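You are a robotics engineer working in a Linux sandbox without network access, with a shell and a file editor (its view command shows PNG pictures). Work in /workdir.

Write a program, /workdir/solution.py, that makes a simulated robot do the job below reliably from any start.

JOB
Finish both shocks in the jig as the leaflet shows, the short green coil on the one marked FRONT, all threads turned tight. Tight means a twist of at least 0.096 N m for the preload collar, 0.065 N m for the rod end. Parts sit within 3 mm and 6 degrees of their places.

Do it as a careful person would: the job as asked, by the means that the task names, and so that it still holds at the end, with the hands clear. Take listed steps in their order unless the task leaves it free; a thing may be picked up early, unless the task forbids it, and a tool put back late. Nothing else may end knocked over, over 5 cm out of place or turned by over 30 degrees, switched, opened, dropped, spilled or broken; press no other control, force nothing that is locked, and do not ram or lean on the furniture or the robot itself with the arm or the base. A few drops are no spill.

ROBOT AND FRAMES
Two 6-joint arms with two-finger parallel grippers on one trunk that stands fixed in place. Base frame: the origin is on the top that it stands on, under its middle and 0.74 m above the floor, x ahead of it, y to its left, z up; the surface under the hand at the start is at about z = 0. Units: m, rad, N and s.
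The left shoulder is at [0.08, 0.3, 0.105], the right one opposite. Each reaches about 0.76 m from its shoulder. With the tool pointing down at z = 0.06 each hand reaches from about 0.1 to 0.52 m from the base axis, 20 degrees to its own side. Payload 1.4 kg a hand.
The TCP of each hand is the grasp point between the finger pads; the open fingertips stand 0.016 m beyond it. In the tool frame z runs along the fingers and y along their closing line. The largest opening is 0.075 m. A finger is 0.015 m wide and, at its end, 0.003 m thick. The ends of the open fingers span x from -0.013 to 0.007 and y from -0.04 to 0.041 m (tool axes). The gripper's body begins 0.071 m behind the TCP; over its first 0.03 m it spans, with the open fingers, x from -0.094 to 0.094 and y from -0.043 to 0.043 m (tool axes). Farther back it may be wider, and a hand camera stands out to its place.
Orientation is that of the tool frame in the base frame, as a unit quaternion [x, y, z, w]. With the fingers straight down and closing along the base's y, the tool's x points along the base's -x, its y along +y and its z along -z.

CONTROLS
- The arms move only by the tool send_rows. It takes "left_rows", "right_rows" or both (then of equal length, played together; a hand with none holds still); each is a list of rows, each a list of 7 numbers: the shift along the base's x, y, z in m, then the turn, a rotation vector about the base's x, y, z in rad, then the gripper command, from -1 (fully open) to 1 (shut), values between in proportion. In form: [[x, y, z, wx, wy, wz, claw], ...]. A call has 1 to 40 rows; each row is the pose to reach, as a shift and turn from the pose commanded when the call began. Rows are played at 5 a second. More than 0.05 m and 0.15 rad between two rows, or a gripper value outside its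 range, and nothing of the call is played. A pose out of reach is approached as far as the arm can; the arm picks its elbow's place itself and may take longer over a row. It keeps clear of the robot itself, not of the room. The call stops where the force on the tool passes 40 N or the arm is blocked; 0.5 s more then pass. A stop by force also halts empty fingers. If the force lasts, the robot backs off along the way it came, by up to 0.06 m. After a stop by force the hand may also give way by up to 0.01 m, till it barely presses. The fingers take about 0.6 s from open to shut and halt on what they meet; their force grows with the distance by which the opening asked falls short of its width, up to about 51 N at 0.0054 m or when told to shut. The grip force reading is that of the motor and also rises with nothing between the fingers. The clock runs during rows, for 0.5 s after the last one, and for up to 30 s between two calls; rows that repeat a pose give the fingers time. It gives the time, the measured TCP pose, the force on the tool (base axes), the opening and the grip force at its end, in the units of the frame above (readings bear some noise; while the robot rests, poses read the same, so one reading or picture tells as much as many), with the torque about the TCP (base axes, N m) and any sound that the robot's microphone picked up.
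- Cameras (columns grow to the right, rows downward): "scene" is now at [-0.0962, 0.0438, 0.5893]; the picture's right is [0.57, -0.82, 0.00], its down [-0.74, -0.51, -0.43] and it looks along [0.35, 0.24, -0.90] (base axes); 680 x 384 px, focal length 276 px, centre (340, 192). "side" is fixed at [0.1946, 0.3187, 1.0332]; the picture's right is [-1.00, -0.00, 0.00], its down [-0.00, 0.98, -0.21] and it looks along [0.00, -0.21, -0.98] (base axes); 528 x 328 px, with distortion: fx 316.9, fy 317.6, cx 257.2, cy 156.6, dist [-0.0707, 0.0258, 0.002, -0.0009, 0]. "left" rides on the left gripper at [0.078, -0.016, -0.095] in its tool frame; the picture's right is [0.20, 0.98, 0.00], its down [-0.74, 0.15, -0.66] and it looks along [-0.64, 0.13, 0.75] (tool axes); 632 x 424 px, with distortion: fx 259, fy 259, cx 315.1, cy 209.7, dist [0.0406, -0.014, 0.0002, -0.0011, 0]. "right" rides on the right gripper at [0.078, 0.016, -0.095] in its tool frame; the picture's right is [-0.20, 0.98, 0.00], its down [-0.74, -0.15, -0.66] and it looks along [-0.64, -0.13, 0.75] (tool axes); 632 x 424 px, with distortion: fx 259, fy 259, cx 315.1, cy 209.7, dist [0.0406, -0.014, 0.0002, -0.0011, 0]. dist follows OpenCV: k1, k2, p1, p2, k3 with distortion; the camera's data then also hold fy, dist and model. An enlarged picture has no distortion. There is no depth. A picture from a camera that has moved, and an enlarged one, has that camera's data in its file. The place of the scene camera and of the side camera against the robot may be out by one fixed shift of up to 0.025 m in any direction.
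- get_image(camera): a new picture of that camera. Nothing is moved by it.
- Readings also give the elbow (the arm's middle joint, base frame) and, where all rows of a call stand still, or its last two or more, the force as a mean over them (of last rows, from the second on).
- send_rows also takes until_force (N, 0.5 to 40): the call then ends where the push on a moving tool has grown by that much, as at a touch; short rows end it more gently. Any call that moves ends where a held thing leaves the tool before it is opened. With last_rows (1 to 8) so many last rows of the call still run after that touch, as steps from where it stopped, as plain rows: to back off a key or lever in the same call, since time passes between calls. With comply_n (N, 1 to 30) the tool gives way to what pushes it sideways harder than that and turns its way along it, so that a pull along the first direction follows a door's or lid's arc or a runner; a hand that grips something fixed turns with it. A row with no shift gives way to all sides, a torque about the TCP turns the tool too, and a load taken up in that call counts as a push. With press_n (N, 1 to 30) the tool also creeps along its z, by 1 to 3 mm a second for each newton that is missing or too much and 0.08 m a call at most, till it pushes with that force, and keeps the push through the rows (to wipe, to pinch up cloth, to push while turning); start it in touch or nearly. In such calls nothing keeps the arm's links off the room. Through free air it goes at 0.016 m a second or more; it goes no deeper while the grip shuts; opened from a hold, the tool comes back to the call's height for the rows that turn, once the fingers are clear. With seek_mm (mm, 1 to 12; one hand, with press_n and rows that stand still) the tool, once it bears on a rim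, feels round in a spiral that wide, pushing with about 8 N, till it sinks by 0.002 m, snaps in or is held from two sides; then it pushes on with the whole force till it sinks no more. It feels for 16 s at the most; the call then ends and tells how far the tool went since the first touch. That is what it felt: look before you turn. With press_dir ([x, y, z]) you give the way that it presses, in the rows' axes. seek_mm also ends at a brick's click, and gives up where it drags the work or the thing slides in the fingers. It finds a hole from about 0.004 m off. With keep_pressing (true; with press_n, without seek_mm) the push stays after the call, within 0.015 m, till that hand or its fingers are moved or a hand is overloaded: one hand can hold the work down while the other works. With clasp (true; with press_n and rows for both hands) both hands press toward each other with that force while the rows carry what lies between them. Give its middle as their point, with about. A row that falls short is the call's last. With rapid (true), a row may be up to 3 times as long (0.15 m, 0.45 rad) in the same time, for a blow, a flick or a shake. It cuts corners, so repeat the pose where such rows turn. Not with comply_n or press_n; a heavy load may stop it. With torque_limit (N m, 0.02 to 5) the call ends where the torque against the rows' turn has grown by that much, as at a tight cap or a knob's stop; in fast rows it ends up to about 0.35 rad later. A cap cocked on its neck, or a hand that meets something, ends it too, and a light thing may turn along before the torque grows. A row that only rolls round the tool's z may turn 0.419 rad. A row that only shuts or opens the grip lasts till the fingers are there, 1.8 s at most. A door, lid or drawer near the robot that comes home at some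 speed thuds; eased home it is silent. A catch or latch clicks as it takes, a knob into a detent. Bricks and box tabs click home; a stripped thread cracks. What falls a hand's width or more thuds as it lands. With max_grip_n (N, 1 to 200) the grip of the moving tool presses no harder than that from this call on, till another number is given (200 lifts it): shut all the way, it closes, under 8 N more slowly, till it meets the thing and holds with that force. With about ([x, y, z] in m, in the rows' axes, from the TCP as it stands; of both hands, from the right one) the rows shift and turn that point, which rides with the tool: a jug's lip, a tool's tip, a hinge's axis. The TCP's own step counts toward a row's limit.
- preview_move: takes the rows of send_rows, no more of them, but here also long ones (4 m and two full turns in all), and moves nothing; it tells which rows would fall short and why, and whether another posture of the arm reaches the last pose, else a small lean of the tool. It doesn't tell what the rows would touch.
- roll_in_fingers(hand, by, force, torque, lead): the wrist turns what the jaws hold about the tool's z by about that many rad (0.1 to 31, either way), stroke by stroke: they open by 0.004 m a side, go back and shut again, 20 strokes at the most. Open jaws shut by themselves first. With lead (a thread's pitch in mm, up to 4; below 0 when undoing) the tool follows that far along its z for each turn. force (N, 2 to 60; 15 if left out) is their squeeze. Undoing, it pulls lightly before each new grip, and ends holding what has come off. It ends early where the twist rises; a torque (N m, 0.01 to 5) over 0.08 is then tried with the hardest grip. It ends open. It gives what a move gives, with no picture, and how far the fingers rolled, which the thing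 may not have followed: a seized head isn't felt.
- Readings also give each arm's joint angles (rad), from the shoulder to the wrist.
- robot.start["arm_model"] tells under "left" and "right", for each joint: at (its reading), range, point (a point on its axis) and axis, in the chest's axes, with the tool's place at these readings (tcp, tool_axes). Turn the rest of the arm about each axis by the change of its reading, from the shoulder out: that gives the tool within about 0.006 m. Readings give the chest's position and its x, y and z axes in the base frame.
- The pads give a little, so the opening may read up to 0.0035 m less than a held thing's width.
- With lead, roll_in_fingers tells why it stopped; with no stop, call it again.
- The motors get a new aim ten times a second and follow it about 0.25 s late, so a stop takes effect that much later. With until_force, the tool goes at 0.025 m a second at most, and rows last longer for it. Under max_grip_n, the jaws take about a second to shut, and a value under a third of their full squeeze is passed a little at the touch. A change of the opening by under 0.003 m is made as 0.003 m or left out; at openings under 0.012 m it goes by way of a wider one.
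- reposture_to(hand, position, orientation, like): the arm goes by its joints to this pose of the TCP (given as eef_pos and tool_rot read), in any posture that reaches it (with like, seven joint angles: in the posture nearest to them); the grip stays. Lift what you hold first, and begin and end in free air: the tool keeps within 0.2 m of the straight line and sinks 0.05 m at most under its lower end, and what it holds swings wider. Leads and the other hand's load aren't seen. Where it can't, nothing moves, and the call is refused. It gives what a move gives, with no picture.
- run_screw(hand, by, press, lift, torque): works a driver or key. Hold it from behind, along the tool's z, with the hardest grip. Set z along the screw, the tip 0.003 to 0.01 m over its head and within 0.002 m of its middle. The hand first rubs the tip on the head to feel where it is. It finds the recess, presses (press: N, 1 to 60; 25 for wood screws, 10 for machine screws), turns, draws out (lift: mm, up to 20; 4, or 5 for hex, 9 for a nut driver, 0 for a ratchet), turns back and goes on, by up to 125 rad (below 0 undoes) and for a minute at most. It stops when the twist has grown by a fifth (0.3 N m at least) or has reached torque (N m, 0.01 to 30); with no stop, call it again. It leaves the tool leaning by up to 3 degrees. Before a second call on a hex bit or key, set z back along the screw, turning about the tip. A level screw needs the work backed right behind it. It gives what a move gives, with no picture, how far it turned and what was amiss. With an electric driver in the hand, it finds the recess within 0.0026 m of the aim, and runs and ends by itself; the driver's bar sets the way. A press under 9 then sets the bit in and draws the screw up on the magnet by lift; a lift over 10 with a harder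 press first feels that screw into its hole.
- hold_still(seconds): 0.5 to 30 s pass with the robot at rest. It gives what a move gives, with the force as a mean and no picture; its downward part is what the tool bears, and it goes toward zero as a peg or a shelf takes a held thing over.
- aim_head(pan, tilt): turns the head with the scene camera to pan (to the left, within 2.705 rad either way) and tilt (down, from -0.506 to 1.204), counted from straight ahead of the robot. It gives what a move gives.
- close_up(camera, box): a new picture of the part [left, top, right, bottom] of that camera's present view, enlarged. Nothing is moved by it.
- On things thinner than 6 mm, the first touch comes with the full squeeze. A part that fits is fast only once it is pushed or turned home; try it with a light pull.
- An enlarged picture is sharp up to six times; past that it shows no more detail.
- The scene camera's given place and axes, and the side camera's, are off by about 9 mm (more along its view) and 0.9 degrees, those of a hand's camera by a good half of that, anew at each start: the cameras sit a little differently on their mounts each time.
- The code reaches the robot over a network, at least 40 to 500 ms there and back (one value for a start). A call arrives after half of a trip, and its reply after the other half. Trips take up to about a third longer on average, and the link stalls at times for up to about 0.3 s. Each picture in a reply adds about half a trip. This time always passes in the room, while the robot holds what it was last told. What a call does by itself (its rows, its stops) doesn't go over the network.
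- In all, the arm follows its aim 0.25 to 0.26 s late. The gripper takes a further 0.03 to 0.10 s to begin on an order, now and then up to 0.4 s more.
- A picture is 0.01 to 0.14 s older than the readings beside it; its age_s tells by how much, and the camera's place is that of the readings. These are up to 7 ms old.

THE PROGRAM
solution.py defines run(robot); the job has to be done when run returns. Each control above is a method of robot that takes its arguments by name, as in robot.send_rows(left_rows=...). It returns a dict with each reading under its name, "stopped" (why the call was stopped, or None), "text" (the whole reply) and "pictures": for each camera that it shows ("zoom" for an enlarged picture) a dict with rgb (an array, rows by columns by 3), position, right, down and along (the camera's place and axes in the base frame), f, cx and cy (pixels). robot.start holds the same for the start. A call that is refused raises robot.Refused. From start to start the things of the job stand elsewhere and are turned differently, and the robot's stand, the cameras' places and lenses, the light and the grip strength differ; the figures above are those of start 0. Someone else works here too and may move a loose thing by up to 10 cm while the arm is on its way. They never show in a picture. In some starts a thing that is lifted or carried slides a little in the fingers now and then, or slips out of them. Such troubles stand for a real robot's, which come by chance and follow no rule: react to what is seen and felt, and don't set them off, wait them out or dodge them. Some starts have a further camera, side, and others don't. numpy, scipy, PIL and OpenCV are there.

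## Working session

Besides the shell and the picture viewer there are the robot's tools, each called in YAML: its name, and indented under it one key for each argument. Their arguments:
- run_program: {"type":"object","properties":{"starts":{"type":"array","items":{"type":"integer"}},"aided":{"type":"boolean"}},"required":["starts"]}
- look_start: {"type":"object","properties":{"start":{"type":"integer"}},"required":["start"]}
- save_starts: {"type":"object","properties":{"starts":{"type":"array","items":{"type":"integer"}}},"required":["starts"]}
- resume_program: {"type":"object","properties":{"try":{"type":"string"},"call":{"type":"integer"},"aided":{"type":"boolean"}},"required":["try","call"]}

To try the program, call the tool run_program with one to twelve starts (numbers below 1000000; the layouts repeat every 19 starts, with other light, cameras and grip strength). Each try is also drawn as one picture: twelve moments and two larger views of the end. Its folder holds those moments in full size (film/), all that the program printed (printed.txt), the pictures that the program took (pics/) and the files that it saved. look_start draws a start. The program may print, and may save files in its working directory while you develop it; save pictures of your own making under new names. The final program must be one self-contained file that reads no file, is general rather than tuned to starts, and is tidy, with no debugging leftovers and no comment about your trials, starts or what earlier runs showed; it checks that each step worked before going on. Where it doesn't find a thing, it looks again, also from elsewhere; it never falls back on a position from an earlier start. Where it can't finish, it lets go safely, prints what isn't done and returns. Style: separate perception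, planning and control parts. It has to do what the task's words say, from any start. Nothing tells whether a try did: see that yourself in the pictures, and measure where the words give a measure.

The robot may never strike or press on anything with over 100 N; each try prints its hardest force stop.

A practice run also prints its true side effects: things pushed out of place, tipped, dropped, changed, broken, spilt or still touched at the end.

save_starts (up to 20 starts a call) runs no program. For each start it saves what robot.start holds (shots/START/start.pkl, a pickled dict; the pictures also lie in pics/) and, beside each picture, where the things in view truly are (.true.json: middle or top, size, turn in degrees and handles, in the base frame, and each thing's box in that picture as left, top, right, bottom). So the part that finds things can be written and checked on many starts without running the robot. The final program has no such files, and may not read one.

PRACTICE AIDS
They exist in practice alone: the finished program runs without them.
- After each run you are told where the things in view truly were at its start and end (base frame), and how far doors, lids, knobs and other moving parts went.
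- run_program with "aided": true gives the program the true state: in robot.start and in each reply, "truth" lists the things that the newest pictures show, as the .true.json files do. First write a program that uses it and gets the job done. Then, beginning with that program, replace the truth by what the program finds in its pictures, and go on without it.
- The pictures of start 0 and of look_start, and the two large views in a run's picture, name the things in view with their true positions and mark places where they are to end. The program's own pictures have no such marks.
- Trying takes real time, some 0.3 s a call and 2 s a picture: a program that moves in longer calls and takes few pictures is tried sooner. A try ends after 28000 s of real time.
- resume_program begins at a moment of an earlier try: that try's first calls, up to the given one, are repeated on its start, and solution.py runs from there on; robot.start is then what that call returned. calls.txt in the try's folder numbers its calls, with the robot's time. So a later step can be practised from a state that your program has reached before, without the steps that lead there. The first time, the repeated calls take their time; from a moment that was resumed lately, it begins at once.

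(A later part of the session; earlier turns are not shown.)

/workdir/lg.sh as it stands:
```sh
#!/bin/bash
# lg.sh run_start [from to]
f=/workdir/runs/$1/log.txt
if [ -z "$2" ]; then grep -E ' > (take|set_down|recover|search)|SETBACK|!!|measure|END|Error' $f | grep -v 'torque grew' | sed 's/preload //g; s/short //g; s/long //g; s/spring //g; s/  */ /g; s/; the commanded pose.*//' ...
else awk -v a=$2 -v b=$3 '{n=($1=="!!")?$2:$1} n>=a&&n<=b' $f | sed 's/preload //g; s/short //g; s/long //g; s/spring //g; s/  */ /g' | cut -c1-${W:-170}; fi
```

run_program:
  starts: [139,158,76,77,78,79,80,81,83,84]

```text
start 139: the program ran to its end; ended at 1651 s after 802 calls; force stops 0; side effects: none; picture: runs/042_start139/film.png
truly, at the start (base frame, m): short green coil middle [0.23, -0.138, 0.042], turned -79.0 degrees; spring cup middle [0.349, -0.126, 0.006], turned 154.0 degrees; long orange coil middle [0.307, 0.175, 0.05], turned -117.0 degrees; spring cup middle [0.313, 0.301, 0.006], turned -99.0 degrees; preload collar middle [0.252, 0.009, 0.005], turned 72.0 degrees; rod end middle [0.344, -0.01, 0.006], turned 35.0 degrees; preload collar middle [0.177, 0.214, 0.005], turned -10.0 degrees; rod end middle [0.366, 0.235, 0.006], turned 89.0 degrees; stripped gear middle [0.309, -0.335, 0.02], turned -90.0 degrees; gear board middle [0.265, -0.335, 0.011], turned -90.0 degrees; peg board middle [0.285, 0.188, 0.01], turned -90.0 degrees; new gear middle [0.221, -0.335, 0.02], turned -90.0 degrees; mug middle [0.57, 0.4, 0.048], turned 130.0 degrees; leaflet middle [0.529, -0.5, 0.133], turned -90.0 degrees; peg board middle [0.198, -0.172, 0.01], turned -79.0 degrees; leaflet middle [0.534, -0.008, 0.133], turned -87.0 degrees
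truly, at the end (base frame, m): short green coil middle [0.305, 0.052, 0.075], turned -76.0 degrees; spring cup middle [0.306, 0.052, 0.112], turned 138.0 degrees; long orange coil middle [0.305, -0.032, 0.083], turned -110.0 degrees; spring cup middle [0.305, -0.032, 0.128], turned -73.0 degrees; preload collar middle [0.305, -0.032, 0.036], turned 72.0 degrees; rod end middle [0.305, -0.032, 0.148], turned 159.0 degrees; preload collar middle [0.305, 0.052, 0.036], turned -82.0 degrees; rod end middle [0.305, 0.052, 0.132], turned -51.0 degrees; stripped gear middle [0.309, -0.335, 0.02], turned -90.0 degrees; new gear middle [0.221, -0.335, 0.02], turned -90.0 degrees; gear board middle [0.265, -0.335, 0.011], turned -90.0 degrees; peg board middle [0.285, 0.188, 0.01], turned -90.0 degrees; peg board middle [0.198, -0.171, 0.01], turned -79.0 degrees; leaflet middle [0.529, -0.5, 0.133], turned -90.0 degrees; mug middle [0.57, 0.4, 0.048], turned 130.0 degrees; scrap tray middle [0.332, -0.67, 0.012], turned -90.0 degrees
REAR rod end: the rod end is not where it was; trying again
Both shocks are finished.

start 158: the program ran to its end; ended at 1535 s after 773 calls; force stops 0; side effects: none; picture: runs/042_start158/film.png
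truly, at the start (base frame, m): short green coil middle [0.23, -0.138, 0.042], turned -79.0 degrees; spring cup middle [0.349, -0.126, 0.006], turned 154.0 degrees; long orange coil middle [0.307, 0.175, 0.05], turned -117.0 degrees; spring cup middle [0.313, 0.301, 0.006], turned -99.0 degrees; preload collar middle [0.252, 0.009, 0.005], turned 72.0 degrees; rod end middle [0.344, -0.01, 0.006], turned 35.0 degrees; preload collar middle [0.177, 0.214, 0.005], turned -10.0 degrees; rod end middle [0.366, 0.235, 0.006], turned 89.0 degrees; stripped gear middle [0.309, -0.335, 0.02], turned -90.0 degrees; gear board middle [0.265, -0.335, 0.011], turned -90.0 degrees; peg board middle [0.285, 0.188, 0.01], turned -90.0 degrees; new gear middle [0.221, -0.335, 0.02], turned -90.0 degrees; mug middle [0.57, 0.4, 0.048], turned 130.0 degrees; leaflet middle [0.529, -0.5, 0.133], turned -90.0 degrees; peg board middle [0.198, -0.172, 0.01], turned -79.0 degrees; leaflet middle [0.534, -0.008, 0.133], turned -87.0 degrees
truly, at the end (base frame, m): short green coil middle [0.305, 0.052, 0.075], turned 50.0 degrees; spring cup middle [0.305, 0.052, 0.112], turned 138.0 degrees; long orange coil middle [0.305, -0.032, 0.083], turned -144.0 degrees; spring cup middle [0.305, -0.032, 0.128], turned -74.0 degrees; preload collar middle [0.305, -0.032, 0.036], turned 90.0 degrees; rod end middle [0.305, -0.032, 0.148], turned 153.0 degrees; preload collar middle [0.305, 0.052, 0.036], turned -105.0 degrees; rod end middle [0.305, 0.052, 0.132], turned -13.0 degrees; stripped gear middle [0.309, -0.335, 0.02], turned -90.0 degrees; new gear middle [0.221, -0.335, 0.02], turned -90.0 degrees; gear board middle [0.265, -0.335, 0.011], turned -90.0 degrees; peg board middle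 [0.285, 0.188, 0.01], turned -90.0 degrees; peg board middle [0.171, -0.18, 0.01], turned -73.0 degrees; leaflet middle [0.529, -0.5, 0.133], turned -90.0 degrees; mug middle [0.57, 0.4, 0.048], turned 130.0 degrees; scrap tray middle [0.332, -0.67, 0.012], turned -90.0 degrees
FRONT preload collar: the preload collar is not where it was; trying again
Both shocks are finished.

start 76: the program ran to its end; ended at 1749 s after 903 calls; force stops 0; side effects: none; picture: runs/042_start76/film.png
truly, at the start (base frame, m): short green coil middle [0.362, -0.037, 0.042], turned -96.0 degrees; spring cup middle [0.166, 0.072, 0.006], turned 87.0 degrees; long orange coil middle [0.313, 0.446, 0.042], turned 141.0 degrees; spring cup middle [0.191, 0.021, 0.006], turned -13.0 degrees; preload collar middle [0.163, -0.058, 0.005], turned -114.0 degrees; rod end middle [0.06, -0.124, 0.006], turned -133.0 degrees; preload collar middle [0.371, 0.381, 0.009], turned -68.0 degrees; rod end middle [0.399, 0.063, 0.006], turned -108.0 degrees; peg board middle [0.328, 0.315, 0.01], turned -81.0 degrees; stripped gear middle [0.309, -0.235, 0.02], turned -90.0 degrees; leaflet middle [0.529, -0.4, 0.133], turned -90.0 degrees; gear board middle [0.265, -0.235, 0.011], turned -90.0 degrees; leaflet middle [0.556, 0.183, 0.133], turned -85.0 degrees; new gear middle [0.221, -0.235, 0.02], turned -90.0 degrees; mug middle [0.57, 0.5, 0.048], turned 130.0 degrees; peg board middle [0.322, -0.06, 0.01], turned -96.0 degrees
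truly, at the end (base frame, m): short green coil middle [0.305, 0.152, 0.075], turned -85.0 degrees; spring cup middle [0.305, 0.152, 0.112], turned 5.0 degrees; long orange coil middle [0.305, 0.069, 0.083], turned 31.0 degrees; spring cup middle [0.305, 0.068, 0.128], turned 16.0 degrees; preload collar middle [0.305, 0.152, 0.036], turned -43.0 degrees; rod end middle [0.305, 0.152, 0.132], turned -41.0 degrees; preload collar middle [0.305, 0.068, 0.036], turned -148.0 degrees; rod end middle [0.305, 0.068, 0.148], turned 59.0 degrees; peg board middle [0.328, 0.315, 0.01], turned -81.0 degrees; new gear middle [0.221, -0.235, 0.02], turned -90.0 degrees; stripped gear middle [0.309, -0.235, 0.02], turned -90.0 degrees; gear board middle [0.265, -0.235, 0.011], turned -90.0 degrees; leaflet middle [0.529, -0.4, 0.133], turned -90.0 degrees; scrap tray middle [0.332, -0.57, 0.012], turned -90.0 degrees; leaflet middle [0.556, 0.183, 0.133], turned -85.0 degrees; clutch board middle [0.205, -0.605, 0.011], turned -90.0 degrees
FRONT spring cup: the spring cup is not where it was; trying again
REAR spring cup: there is no way to take the spring cup; trying again
FRONT rod end: the rod end is not on its thread; trying again
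Both shocks are finished.

start 77: the program ran to its end; ended at 1497 s after 715 calls; force stops 0; side effects: none; picture: runs/042_start77/film.png
truly, at the start (base frame, m): short green coil middle [0.377, -0.14, 0.042], turned -88.0 degrees; spring cup middle [0.195, -0.195, 0.006], turned 68.0 degrees; long orange coil middle [0.23, 0.157, 0.05], turned -105.0 degrees; spring cup middle [0.301, -0.079, 0.013], turned -127.0 degrees; preload collar middle [0.359, 0.075, 0.005], turned 161.0 degrees; rod end middle [0.254, -0.021, 0.006], turned 89.0 degrees; preload collar middle [0.203, 0.018, 0.005], turned -18.0 degrees; rod end middle [0.364, 0.125, 0.006], turned -104.0 degrees; stripped gear middle [0.309, -0.335, 0.02], turned -90.0 degrees; gear board middle [0.265, -0.335, 0.011], turned -90.0 degrees; peg board middle [0.34, -0.168, 0.01], turned -88.0 degrees; new gear middle [0.221, -0.335, 0.02], turned -90.0 degrees; mug middle [0.57, 0.4, 0.048], turned 130.0 degrees; leaflet middle [0.529, -0.5, 0.133], turned -90.0 degrees; leaflet middle [0.536, 0.049, 0.133], turned -94.0 degrees; peg board middle [0.187, 0.14, 0.01], turned -105.0 degrees
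truly, at the end (base frame, m): short green coil middle [0.305, 0.052, 0.075], turned -90.0 degrees; spring cup middle [0.305, 0.052, 0.112], turned 139.0 degrees; long orange coil middle [0.306, -0.032, 0.083], turned -117.0 degrees; spring cup middle [0.306, -0.032, 0.128], turned -88.0 degrees; preload collar middle [0.305, -0.032, 0.036], turned -166.0 degrees; rod end middle [0.305, -0.032, 0.148], turned -47.0 degrees; preload collar middle [0.305, 0.052, 0.036], turned -76.0 degrees; rod end middle [0.305, 0.052, 0.132], turned -77.0 degrees; stripped gear middle [0.309, -0.335, 0.02], turned -90.0 degrees; new gear middle [0.221, -0.335, 0.02], turned -90.0 degrees; gear board middle [0.265, -0.335, 0.011], turned -90.0 degrees; peg board middle [0.34, -0.168, 0.01], turned -88.0 degrees; peg board middle [0.187, 0.14, 0.01], turned -105.0 degrees; leaflet middle [0.529, -0.5, 0.133], turned -90.0 degrees; mug middle [0.57, 0.4, 0.048], turned 130.0 degrees; leaflet middle [0.536, 0.049, 0.133], turned -94.0 degrees
Both shocks are finished.

start 78: the program ran to its end; ended at 1449 s after 692 calls; force stops 0; side effects: none; picture: runs/042_start78/film.png
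truly, at the start (base frame, m): short green coil middle [0.252, -0.039, 0.026], turned 162.0 degrees; spring cup middle [0.253, 0.159, 0.009], turned -144.0 degrees; long orange coil middle [0.26, 0.386, 0.042], turned -141.0 degrees; spring cup middle [0.052, 0.067, 0.006], turned 66.0 degrees; preload collar middle [0.33, -0.179, 0.005], turned 10.0 degrees; rod end middle [0.352, -0.17, 0.006], turned 3.0 degrees; preload collar middle [0.172, -0.008, 0.005], turned 87.0 degrees; rod end middle [0.334, -0.09, 0.006], turned 63.0 degrees; stripped gear middle [0.259, -0.285, 0.02], turned -90.0 degrees; leaflet middle [0.497, 0.076, 0.133], turned -84.0 degrees; peg board middle [0.235, 0.238, 0.01], turned -90.0 degrees; gear board middle [0.215, -0.285, 0.011], turned -90.0 degrees; peg board middle [0.22, -0.122, 0.01], turned -85.0 degrees; leaflet middle [0.483, -0.45, 0.133], turned -91.0 degrees; new gear middle [0.171, -0.285, 0.02], turned -90.0 degrees; mug middle [0.52, 0.45, 0.048], turned 130.0 degrees
truly, at the end (base frame, m): short green coil middle [0.255, 0.102, 0.075], turned -56.0 degrees; spring cup middle [0.255, 0.102, 0.112], turned -87.0 degrees; long orange coil middle [0.256, 0.018, 0.083], turned 95.0 degrees; spring cup middle [0.256, 0.018, 0.128], turned -149.0 degrees; preload collar middle [0.255, 0.018, 0.036], turned 38.0 degrees; rod end middle [0.255, 0.102, 0.132], turned 117.0 degrees; preload collar middle [0.255, 0.102, 0.036], turned 145.0 degrees; rod end middle [0.255, 0.018, 0.148], turned 154.0 degrees; stripped gear middle [0.259, -0.285, 0.02], turned -90.0 degrees; gear board middle [0.215, -0.285, 0.011], turned -90.0 degrees; peg board middle [0.235, 0.238, 0.01], turned -90.0 degrees; new gear middle [0.171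, -0.285, 0.02], turned -90.0 degrees; leaflet middle [0.483, -0.45, 0.133], turned -91.0 degrees; peg board middle [0.22, -0.123, 0.01], turned -85.0 degrees; mug middle [0.52, 0.45, 0.048], turned 130.0 degrees; scrap tray middle [0.282, -0.62, 0.012], turned -90.0 degrees
REAR rod end: the rod end can't be made out in the fingers; trying again
Both shocks are finished.

start 79: the program ran to its end; ended at 1528 s after 685 calls; force stops 0; side effects: none; picture: runs/042_start79/film.png
truly, at the start (base frame, m): short green coil middle [0.381, -0.086, 0.013], turned -162.0 degrees; spring cup middle [0.355, 0.053, 0.006], turned 141.0 degrees; long orange coil middle [0.346, 0.117, 0.013], turned 149.0 degrees; spring cup middle [0.108, -0.102, 0.006], turned -45.0 degrees; preload collar middle [0.167, -0.064, 0.005], turned -82.0 degrees; rod end middle [0.187, 0.015, 0.006], turned -177.0 degrees; preload collar middle [0.319, -0.058, 0.005], turned 124.0 degrees; rod end middle [0.134, 0.116, 0.006], turned 46.0 degrees; mug middle [0.52, 0.4, 0.048], turned 130.0 degrees; stripped gear middle [0.259, -0.335, 0.02], turned -90.0 degrees; peg board middle [0.235, -0.168, 0.01], turned -90.0 degrees; peg board middle [0.235, 0.188, 0.01], turned -90.0 degrees; gear board middle [0.215, -0.335, 0.011], turned -90.0 degrees; new gear middle [0.171, -0.335, 0.02], turned -90.0 degrees; leaflet middle [0.514, 0.028, 0.133], turned -86.0 degrees; leaflet middle [0.479, -0.5, 0.133], turned -90.0 degrees
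truly, at the end (base frame, m): short green coil middle [0.255, 0.051, 0.075], turned 121.0 degrees; spring cup middle [0.255, 0.052, 0.112], turned -151.0 degrees; long orange coil middle [0.255, -0.032, 0.083], turned 90.0 degrees; spring cup middle [0.255, -0.032, 0.128], turned 41.0 degrees; preload collar middle [0.255, 0.052, 0.036], turned -34.0 degrees; rod end middle [0.255, 0.052, 0.132], turned -76.0 degrees; preload collar middle [0.255, -0.032, 0.036], turned 164.0 degrees; rod end middle [0.255, -0.032, 0.148], turned 131.0 degrees; stripped gear middle [0.259, -0.335, 0.02], turned -90.0 degrees; gear board middle [0.215, -0.335, 0.011], turned -90.0 degrees; new gear middle [0.171, -0.335, 0.02], turned -90.0 degrees; peg board middle [0.235, 0.188, 0.01], turned -90.0 degrees; peg board middle [0.235, -0.168, 0.01], turned -90.0 degrees; leaflet middle [0.479, -0.5, 0.133], turned -90.0 degrees; mug middle [0.52, 0.4, 0.048], turned 130.0 degrees; leaflet middle [0.514, 0.028, 0.133], turned -86.0 degrees
Both shocks are finished.

start 80: the program ran to its end; ended at 1407 s after 635 calls; force stops 0; side effects: none; picture: runs/042_start80/film.png
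truly, at the start (base frame, m): short green coil middle [0.294, -0.04, 0.013], turned -56.0 degrees; spring cup middle [0.225, 0.038, 0.006], turned -104.0 degrees; long orange coil middle [0.332, 0.389, 0.013], turned -14.0 degrees; spring cup middle [0.165, 0.162, 0.006], turned -77.0 degrees; preload collar middle [0.393, -0.149, 0.005], turned -112.0 degrees; rod end middle [0.374, -0.008, 0.006], turned -106.0 degrees; preload collar middle [0.214, 0.109, 0.005], turned 24.0 degrees; rod end middle [0.26, 0.051, 0.006], turned 6.0 degrees; stripped gear middle [0.309, -0.235, 0.02], turned -90.0 degrees; leaflet middle [0.529, -0.4, 0.133], turned -90.0 degrees; peg board middle [0.269, 0.294, 0.01], turned -104.0 degrees; gear board middle [0.265, -0.235, 0.011], turned -90.0 degrees; leaflet middle [0.533, 0.145, 0.133], turned -94.0 degrees; new gear middle [0.221, -0.235, 0.02], turned -90.0 degrees; mug middle [0.57, 0.5, 0.048], turned 130.0 degrees; scrap tray middle [0.332, -0.57, 0.012], turned -90.0 degrees
truly, at the end (base frame, m): short green coil middle [0.304, 0.151, 0.075], turned -43.0 degrees; spring cup middle [0.305, 0.069, 0.128], turned -94.0 degrees; long orange coil middle [0.305, 0.069, 0.083], turned 163.0 degrees; spring cup middle [0.305, 0.152, 0.112], turned -138.0 degrees; preload collar middle [0.305, 0.068, 0.037], turned -91.0 degrees; rod end middle [0.305, 0.152, 0.132], turned -55.0 degrees; preload collar middle [0.305, 0.152, 0.036], turned 13.0 degrees; rod end middle [0.305, 0.068, 0.148], turned 91.0 degrees; peg board middle [0.269, 0.294, 0.01], turned -104.0 degrees; stripped gear middle [0.309, -0.235, 0.02], turned -90.0 degrees; new gear middle [0.221, -0.235, 0.02], turned -90.0 degrees; gear board middle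 [0.265, -0.235, 0.011], turned -90.0 degrees; leaflet middle [0.529, -0.4, 0.133], turned -90.0 degrees; scrap tray middle [0.332, -0.57, 0.012], turned -90.0 degrees; leaflet middle [0.533, 0.145, 0.133], turned -94.0 degrees; peg board middle [0.188, -0.076, 0.01], turned -121.0 degrees
Both shocks are finished.

start 81: the program ran to its end; ended at 776 s after 414 calls; force stops 0; side effects: none; picture: runs/042_start81/film.png
truly, at the start (base frame, m): short green coil middle [0.301, -0.211, 0.042], turned -78.0 degrees; spring cup middle [0.148, -0.252, 0.006], turned 17.0 degrees; long orange coil middle [0.21, 0.186, 0.042], turned -85.0 degrees; spring cup middle [0.115, -0.109, 0.006], turned -169.0 degrees; preload collar middle [0.302, -0.352, 0.005], turned -33.0 degrees; rod end middle [0.353, -0.345, 0.006], turned 163.0 degrees; preload collar middle [0.262, -0.063, 0.005], turned 70.0 degrees; rod end middle [0.196, -0.046, 0.006], turned -13.0 degrees; peg board middle [0.273, -0.256, 0.01], turned -96.0 degrees; stripped gear middle [0.309, -0.435, 0.02], turned -90.0 degrees; mug middle [0.57, 0.3, 0.048], turned 130.0 degrees; leaflet middle [0.514, -0.112, 0.133], turned -80.0 degrees; gear board middle [0.265, -0.435, 0.011], turned -90.0 degrees; new gear middle [0.221, -0.435, 0.02], turned -90.0 degrees; peg board middle [0.285, 0.088, 0.01], turned -90.0 degrees; leaflet middle [0.529, -0.6, 0.133], turned -90.0 degrees
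truly, at the end (base frame, m): short green coil middle [0.305, -0.048, 0.075], turned -10.0 degrees; spring cup middle [0.148, -0.252, 0.006], turned 17.0 degrees; long orange coil middle [0.305, -0.132, 0.083], turned -143.0 degrees; spring cup middle [0.305, -0.048, 0.112], turned -59.0 degrees; preload collar middle [0.305, -0.132, 0.037], turned 139.0 degrees; rod end middle [0.353, -0.345, 0.006], turned 163.0 degrees; preload collar middle [0.305, -0.048, 0.037], turned 51.0 degrees; rod end middle [0.196, -0.046, 0.006], turned -13.0 degrees; stripped gear middle [0.309, -0.435, 0.02], turned -90.0 degrees; peg board middle [0.273, -0.256, 0.01], turned -96.0 degrees; new gear middle [0.221, -0.435, 0.02], turned -90.0 degrees; gear board middle [0.265, -0.435, 0.011], turned -90.0 degrees; peg board middle [0.285, 0.088, 0.01], turned -90.0 degrees; leaflet middle [0.514, -0.112, 0.133], turned -80.0 degrees; mug middle [0.57, 0.3, 0.048], turned 130.0 degrees; leaflet middle [0.529, -0.6, 0.133], turned -90.0 degrees
FRONT preload collar: the preload collar is not where it was; trying again
REAR spring cup: out of reach; trying again
REAR spring cup: no free path; trying again
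REAR spring cup: no free path; trying again
REAR spring cup: no free path; trying again
REAR spring cup: no free path; trying again
REAR spring cup: no free path; trying again
REAR spring cup: no free path; trying again
REAR spring cup: no free path; trying again
Stopped: no free path.
Not done: REAR spring cup, FRONT rod end, REAR rod end.

start 83: the program ran to its end; ended at 1354 s after 636 calls; force stops 0; side effects: none; picture: runs/042_start83/film.png
truly, at the start (base frame, m): short green coil middle [0.316, -0.135, 0.042], turned -99.0 degrees; spring cup middle [0.237, -0.136, 0.017], turned 179.0 degrees; long orange coil middle [0.223, 0.166, 0.05], turned -119.0 degrees; spring cup middle [0.153, -0.056, 0.006], turned 157.0 degrees; preload collar middle [0.143, -0.143, 0.005], turned 51.0 degrees; rod end middle [0.216, -0.27, 0.006], turned 16.0 degrees; preload collar middle [0.355, 0.149, 0.005], turned -34.0 degrees; rod end middle [0.281, 0.277, 0.006], turned 0.0 degrees; stripped gear middle [0.309, -0.335, 0.02], turned -90.0 degrees; gear board middle [0.265, -0.335, 0.011], turned -90.0 degrees; new gear middle [0.221, -0.335, 0.02], turned -90.0 degrees; mug middle [0.57, 0.4, 0.048], turned 130.0 degrees; peg board middle [0.274, -0.155, 0.01], turned -99.0 degrees; leaflet middle [0.529, -0.5, 0.133], turned -90.0 degrees; peg board middle [0.177, 0.161, 0.01], turned -119.0 degrees; leaflet middle [0.535, 0.02, 0.133], turned -100.0 degrees
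truly, at the end (base frame, m): short green coil middle [0.305, 0.052, 0.075], turned -107.0 degrees; spring cup middle [0.305, -0.032, 0.128], turned -93.0 degrees; long orange coil middle [0.305, -0.032, 0.083], turned -129.0 degrees; spring cup middle [0.305, 0.052, 0.112], turned -115.0 degrees; preload collar middle [0.305, 0.052, 0.036], turned 142.0 degrees; rod end middle [0.305, -0.032, 0.148], turned 20.0 degrees; preload collar middle [0.305, -0.032, 0.036], turned -37.0 degrees; rod end middle [0.305, 0.052, 0.132], turned -65.0 degrees; stripped gear middle [0.309, -0.335, 0.02], turned -90.0 degrees; new gear middle [0.221, -0.335, 0.02], turned -90.0 degrees; gear board middle [0.265, -0.335, 0.011], turned -90.0 degrees; peg board middle [0.274, -0.155, 0.01], turned -99.0 degrees; peg board middle [0.177, 0.16, 0.01], turned -120.0 degrees; leaflet middle [0.529, -0.5, 0.133], turned -90.0 degrees; mug middle [0.57, 0.4, 0.048], turned 130.0 degrees; scrap tray middle [0.332, -0.67, 0.012], turned -90.0 degrees
Both shocks are finished.

start 84: the program ran to its end; ended at 1406 s after 661 calls; force stops 0; side effects: none; picture: runs/042_start84/film.png
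truly, at the start (base frame, m): short green coil middle [0.409, 0.054, 0.034], turned -83.0 degrees; spring cup middle [0.097, -0.153, 0.006], turned -165.0 degrees; long orange coil middle [0.378, 0.425, 0.042], turned 145.0 degrees; spring cup middle [0.262, 0.082, 0.006], turned 157.0 degrees; preload collar middle [0.217, 0.143, 0.005], turned -93.0 degrees; rod end middle [0.111, -0.083, 0.006], turned 177.0 degrees; preload collar middle [0.183, 0.224, 0.005], turned -173.0 degrees; rod end middle [0.413, 0.133, 0.006], turned 160.0 degrees; stripped gear middle [0.309, -0.235, 0.02], turned -90.0 degrees; peg board middle [0.285, 0.288, 0.01], turned -90.0 degrees; leaflet middle [0.529, -0.4, 0.133], turned -90.0 degrees; gear board middle [0.265, -0.235, 0.011], turned -90.0 degrees; new gear middle [0.221, -0.235, 0.02], turned -90.0 degrees; leaflet middle [0.558, 0.107, 0.133], turned -95.0 degrees; mug middle [0.57, 0.5, 0.048], turned 130.0 degrees; peg board middle [0.285, -0.068, 0.01], turned -90.0 degrees
truly, at the end (base frame, m): short green coil middle [0.305, 0.152, 0.075], turned -36.0 degrees; spring cup middle [0.305, 0.153, 0.112], turned -29.0 degrees; long orange coil middle [0.305, 0.068, 0.083], turned 88.0 degrees; spring cup middle [0.305, 0.068, 0.128], turned 30.0 degrees; preload collar middle [0.305, 0.068, 0.036], turned -163.0 degrees; rod end middle [0.305, 0.068, 0.148], turned -19.0 degrees; preload collar middle [0.305, 0.152, 0.036], turned 165.0 degrees; rod end middle [0.305, 0.152, 0.132], turned -66.0 degrees; peg board middle [0.285, 0.288, 0.01], turned -90.0 degrees; stripped gear middle [0.309, -0.235, 0.02], turned -90.0 degrees; new gear middle [0.221, -0.235, 0.02], turned -90.0 degrees; gear board middle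 [0.265, -0.235, 0.011], turned -90.0 degrees; leaflet middle [0.529, -0.4, 0.133], turned -90.0 degrees; scrap tray middle [0.332, -0.57, 0.012], turned -90.0 degrees; peg board middle [0.285, -0.068, 0.01], turned -90.0 degrees; clutch board middle [0.205, -0.605, 0.011], turned -90.0 degrees
FRONT preload collar: the hand is held up; trying again
FRONT rod end: the rod end is not where it was; trying again
Both shocks are finished.
```

```bash
cd /workdir && ls && wc -l src/*.py
```

```text
bench.py
col.py
dev0.py
devtail.py
dv.py
e1.py
e2.py
e3.py
e4.py
e5.py
e6.py
ed.py
fits.pkl
kin.py
ko.pkl
ld.py
lg.sh
ls.py
mk.sh
mont.py
o1
o2
o3
pics
runs
sh.py
shots
solution.py
src
start0
sv.py
t1.py
t10.py
t11.py
t12.py
t13.py
t14.py
t15.py
t16.py
t17.py
t18.py
t19.py
t2.py
t20.py
t21.py
t22.py
t23.py
t24.py
t25.py
t26.py
t27.py
t28.py
t29.py
t3.py
t30.py
t31.py
t32.py
t33.py
t34.py
t35.py
t36.py
t37.py
t38.py
t39.py
t4.py
t40.py
t41.py
t42.py
t43.py
t44.py
t45.py
t46.py
t5.py
t6.py
t7.py
t8.py
t9.py
tab.py
two.sh
v
x1.py
x10.py
x11.py
x12.py
x13.py
x2.py
x3.py
x4.py
x5.py
x6.py
x7.py
x8.py
x9.py
xbase.py
xjob.py
xtruth.py
   187 src/a_geometry.py
   177 src/b_shapes.py
   257 src/c_vision.py
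   110 src/d_calib.py
   241 src/e_survey.py
   193 src/f_plan.py
   418 src/g_task.py
   197 src/h_arm.py
   573 src/i_job.py
  2353 total
```

```bash
cd /workdir && W=220 ./lg.sh 042_start81 | tail -70
```

```text
72 > search [ 0.3 -0.09 0. ] 0.3000 22 t=75
 104 > take Pick(right collar<[ 294.9 -349.7 1.3] z[0.01 0. 1. ]> 4.05 th20 w39 True) t=114
 108 SETBACK in take: the collar is not where it was
 108 > recover t=126
 109 > search [ 0.29 -0.35 0.01] 0.1200 8 t=127
 114 > take Pick(left collar<[251.9 -62.3 1.5] z[-0. 0.01 1. ]> 4.05 th40 w39 True) t=134
 196 measure collar FRONT -> 0.0004
 196 > take Pick(right collar<[ 202.8 -334.2 2.3] z[-0.15 -0.09 0.98]> 3.61 th20 w39 True) t=342
 !! 206 send_rows None ['right hand out of reach, approached as far as the arm can: row 1 (row 1: joint 6 at its end (1 is at the 
 318 measure collar REAR -> 0.0005
 318 > take Pick(right green coil<[ 296.6 -209.8 2.5] z[ 0.01 -0. 1. ]> 4.21 th29 w35 True) t=584
 346 measure green coil FRONT -> -0.0033
 346 > take Pick(right orange coil<[202.7 191. 0.2] z[0.01 0.01 1. ]> 4.21 th40 w35 True) t=630
 377 measure orange coil REAR -> -0.0035
 377 > take Pick(left cup<[ 107.5 -105.7 1.1] z[ 0. -0.01 1. ]> 4.26 th29 w37 True) t=683
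 409 measure cup FRONT -> 0.0016
 409 > take Pick(right cup<[ 140.6 -252.3 0.5] z[0. 0.01 1. ]> 2.42 th-29 w37 True) t=742
 !! 411 send_rows None ["right hand out of reach, approached as far as the arm can: row 10 (row 10: the arm would meet the robot's
 411 SETBACK in take: out of reach
 411 > recover t=750
 412 > take Pick(left cup<[ 140.6 -252.3 0.5] z[0. 0.01 1. ]> 2.16 th50 w37 True) t=751
 413 SETBACK in take: no free path
 413 > recover t=754
 413 > take Pick(left cup<[ 140.6 -252.3 0.5] z[0. 0.01 1. ]> 1.82 th50 w37 True) t=754
 413 SETBACK in take: no free path
 413 > recover t=754
 413 > take Pick(left cup<[ 140.6 -252.3 0.5] z[0. 0.01 1. ]> 1.58 th50 w37 True) t=754
 413 SETBACK in take: no free path
 413 > recover t=754
 413 > take Pick(left cup<[ 140.6 -252.3 0.5] z[0. 0.01 1. ]> 1.42 th50 w37 True) t=754
 413 SETBACK in take: no free path
 413 > recover t=754
 413 > take Pick(left cup<[ 140.6 -252.3 0.5] z[0. 0.01 1. ]> 1.30 th50 w37 True) t=754
 413 SETBACK in take: no free path
 413 > recover t=754
 413 > take Pick(left cup<[ 140.6 -252.3 0.5] z[0. 0.01 1. ]> 1.22 th50 w37 True) t=754
 413 SETBACK in take: no free path
 413 > recover t=754
 413 > take Pick(left cup<[ 140.6 -252.3 0.5] z[0. 0.01 1. ]> 1.16 th50 w37 True) t=754
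 413 SETBACK in take: no free path
 413 > recover t=754
 413 > take Pick(left cup<[ 140.6 -252.3 0.5] z[0. 0.01 1. ]> 1.12 th50 w37 True) t=754
 413 SETBACK in take: no free path
 413 SETBACK in complete: no free path
 if self.advance(kind, shock) and self.confirm(kind, shock, felt=kind is ROD_END):
END tilts []
END cpu 58.561669141
```

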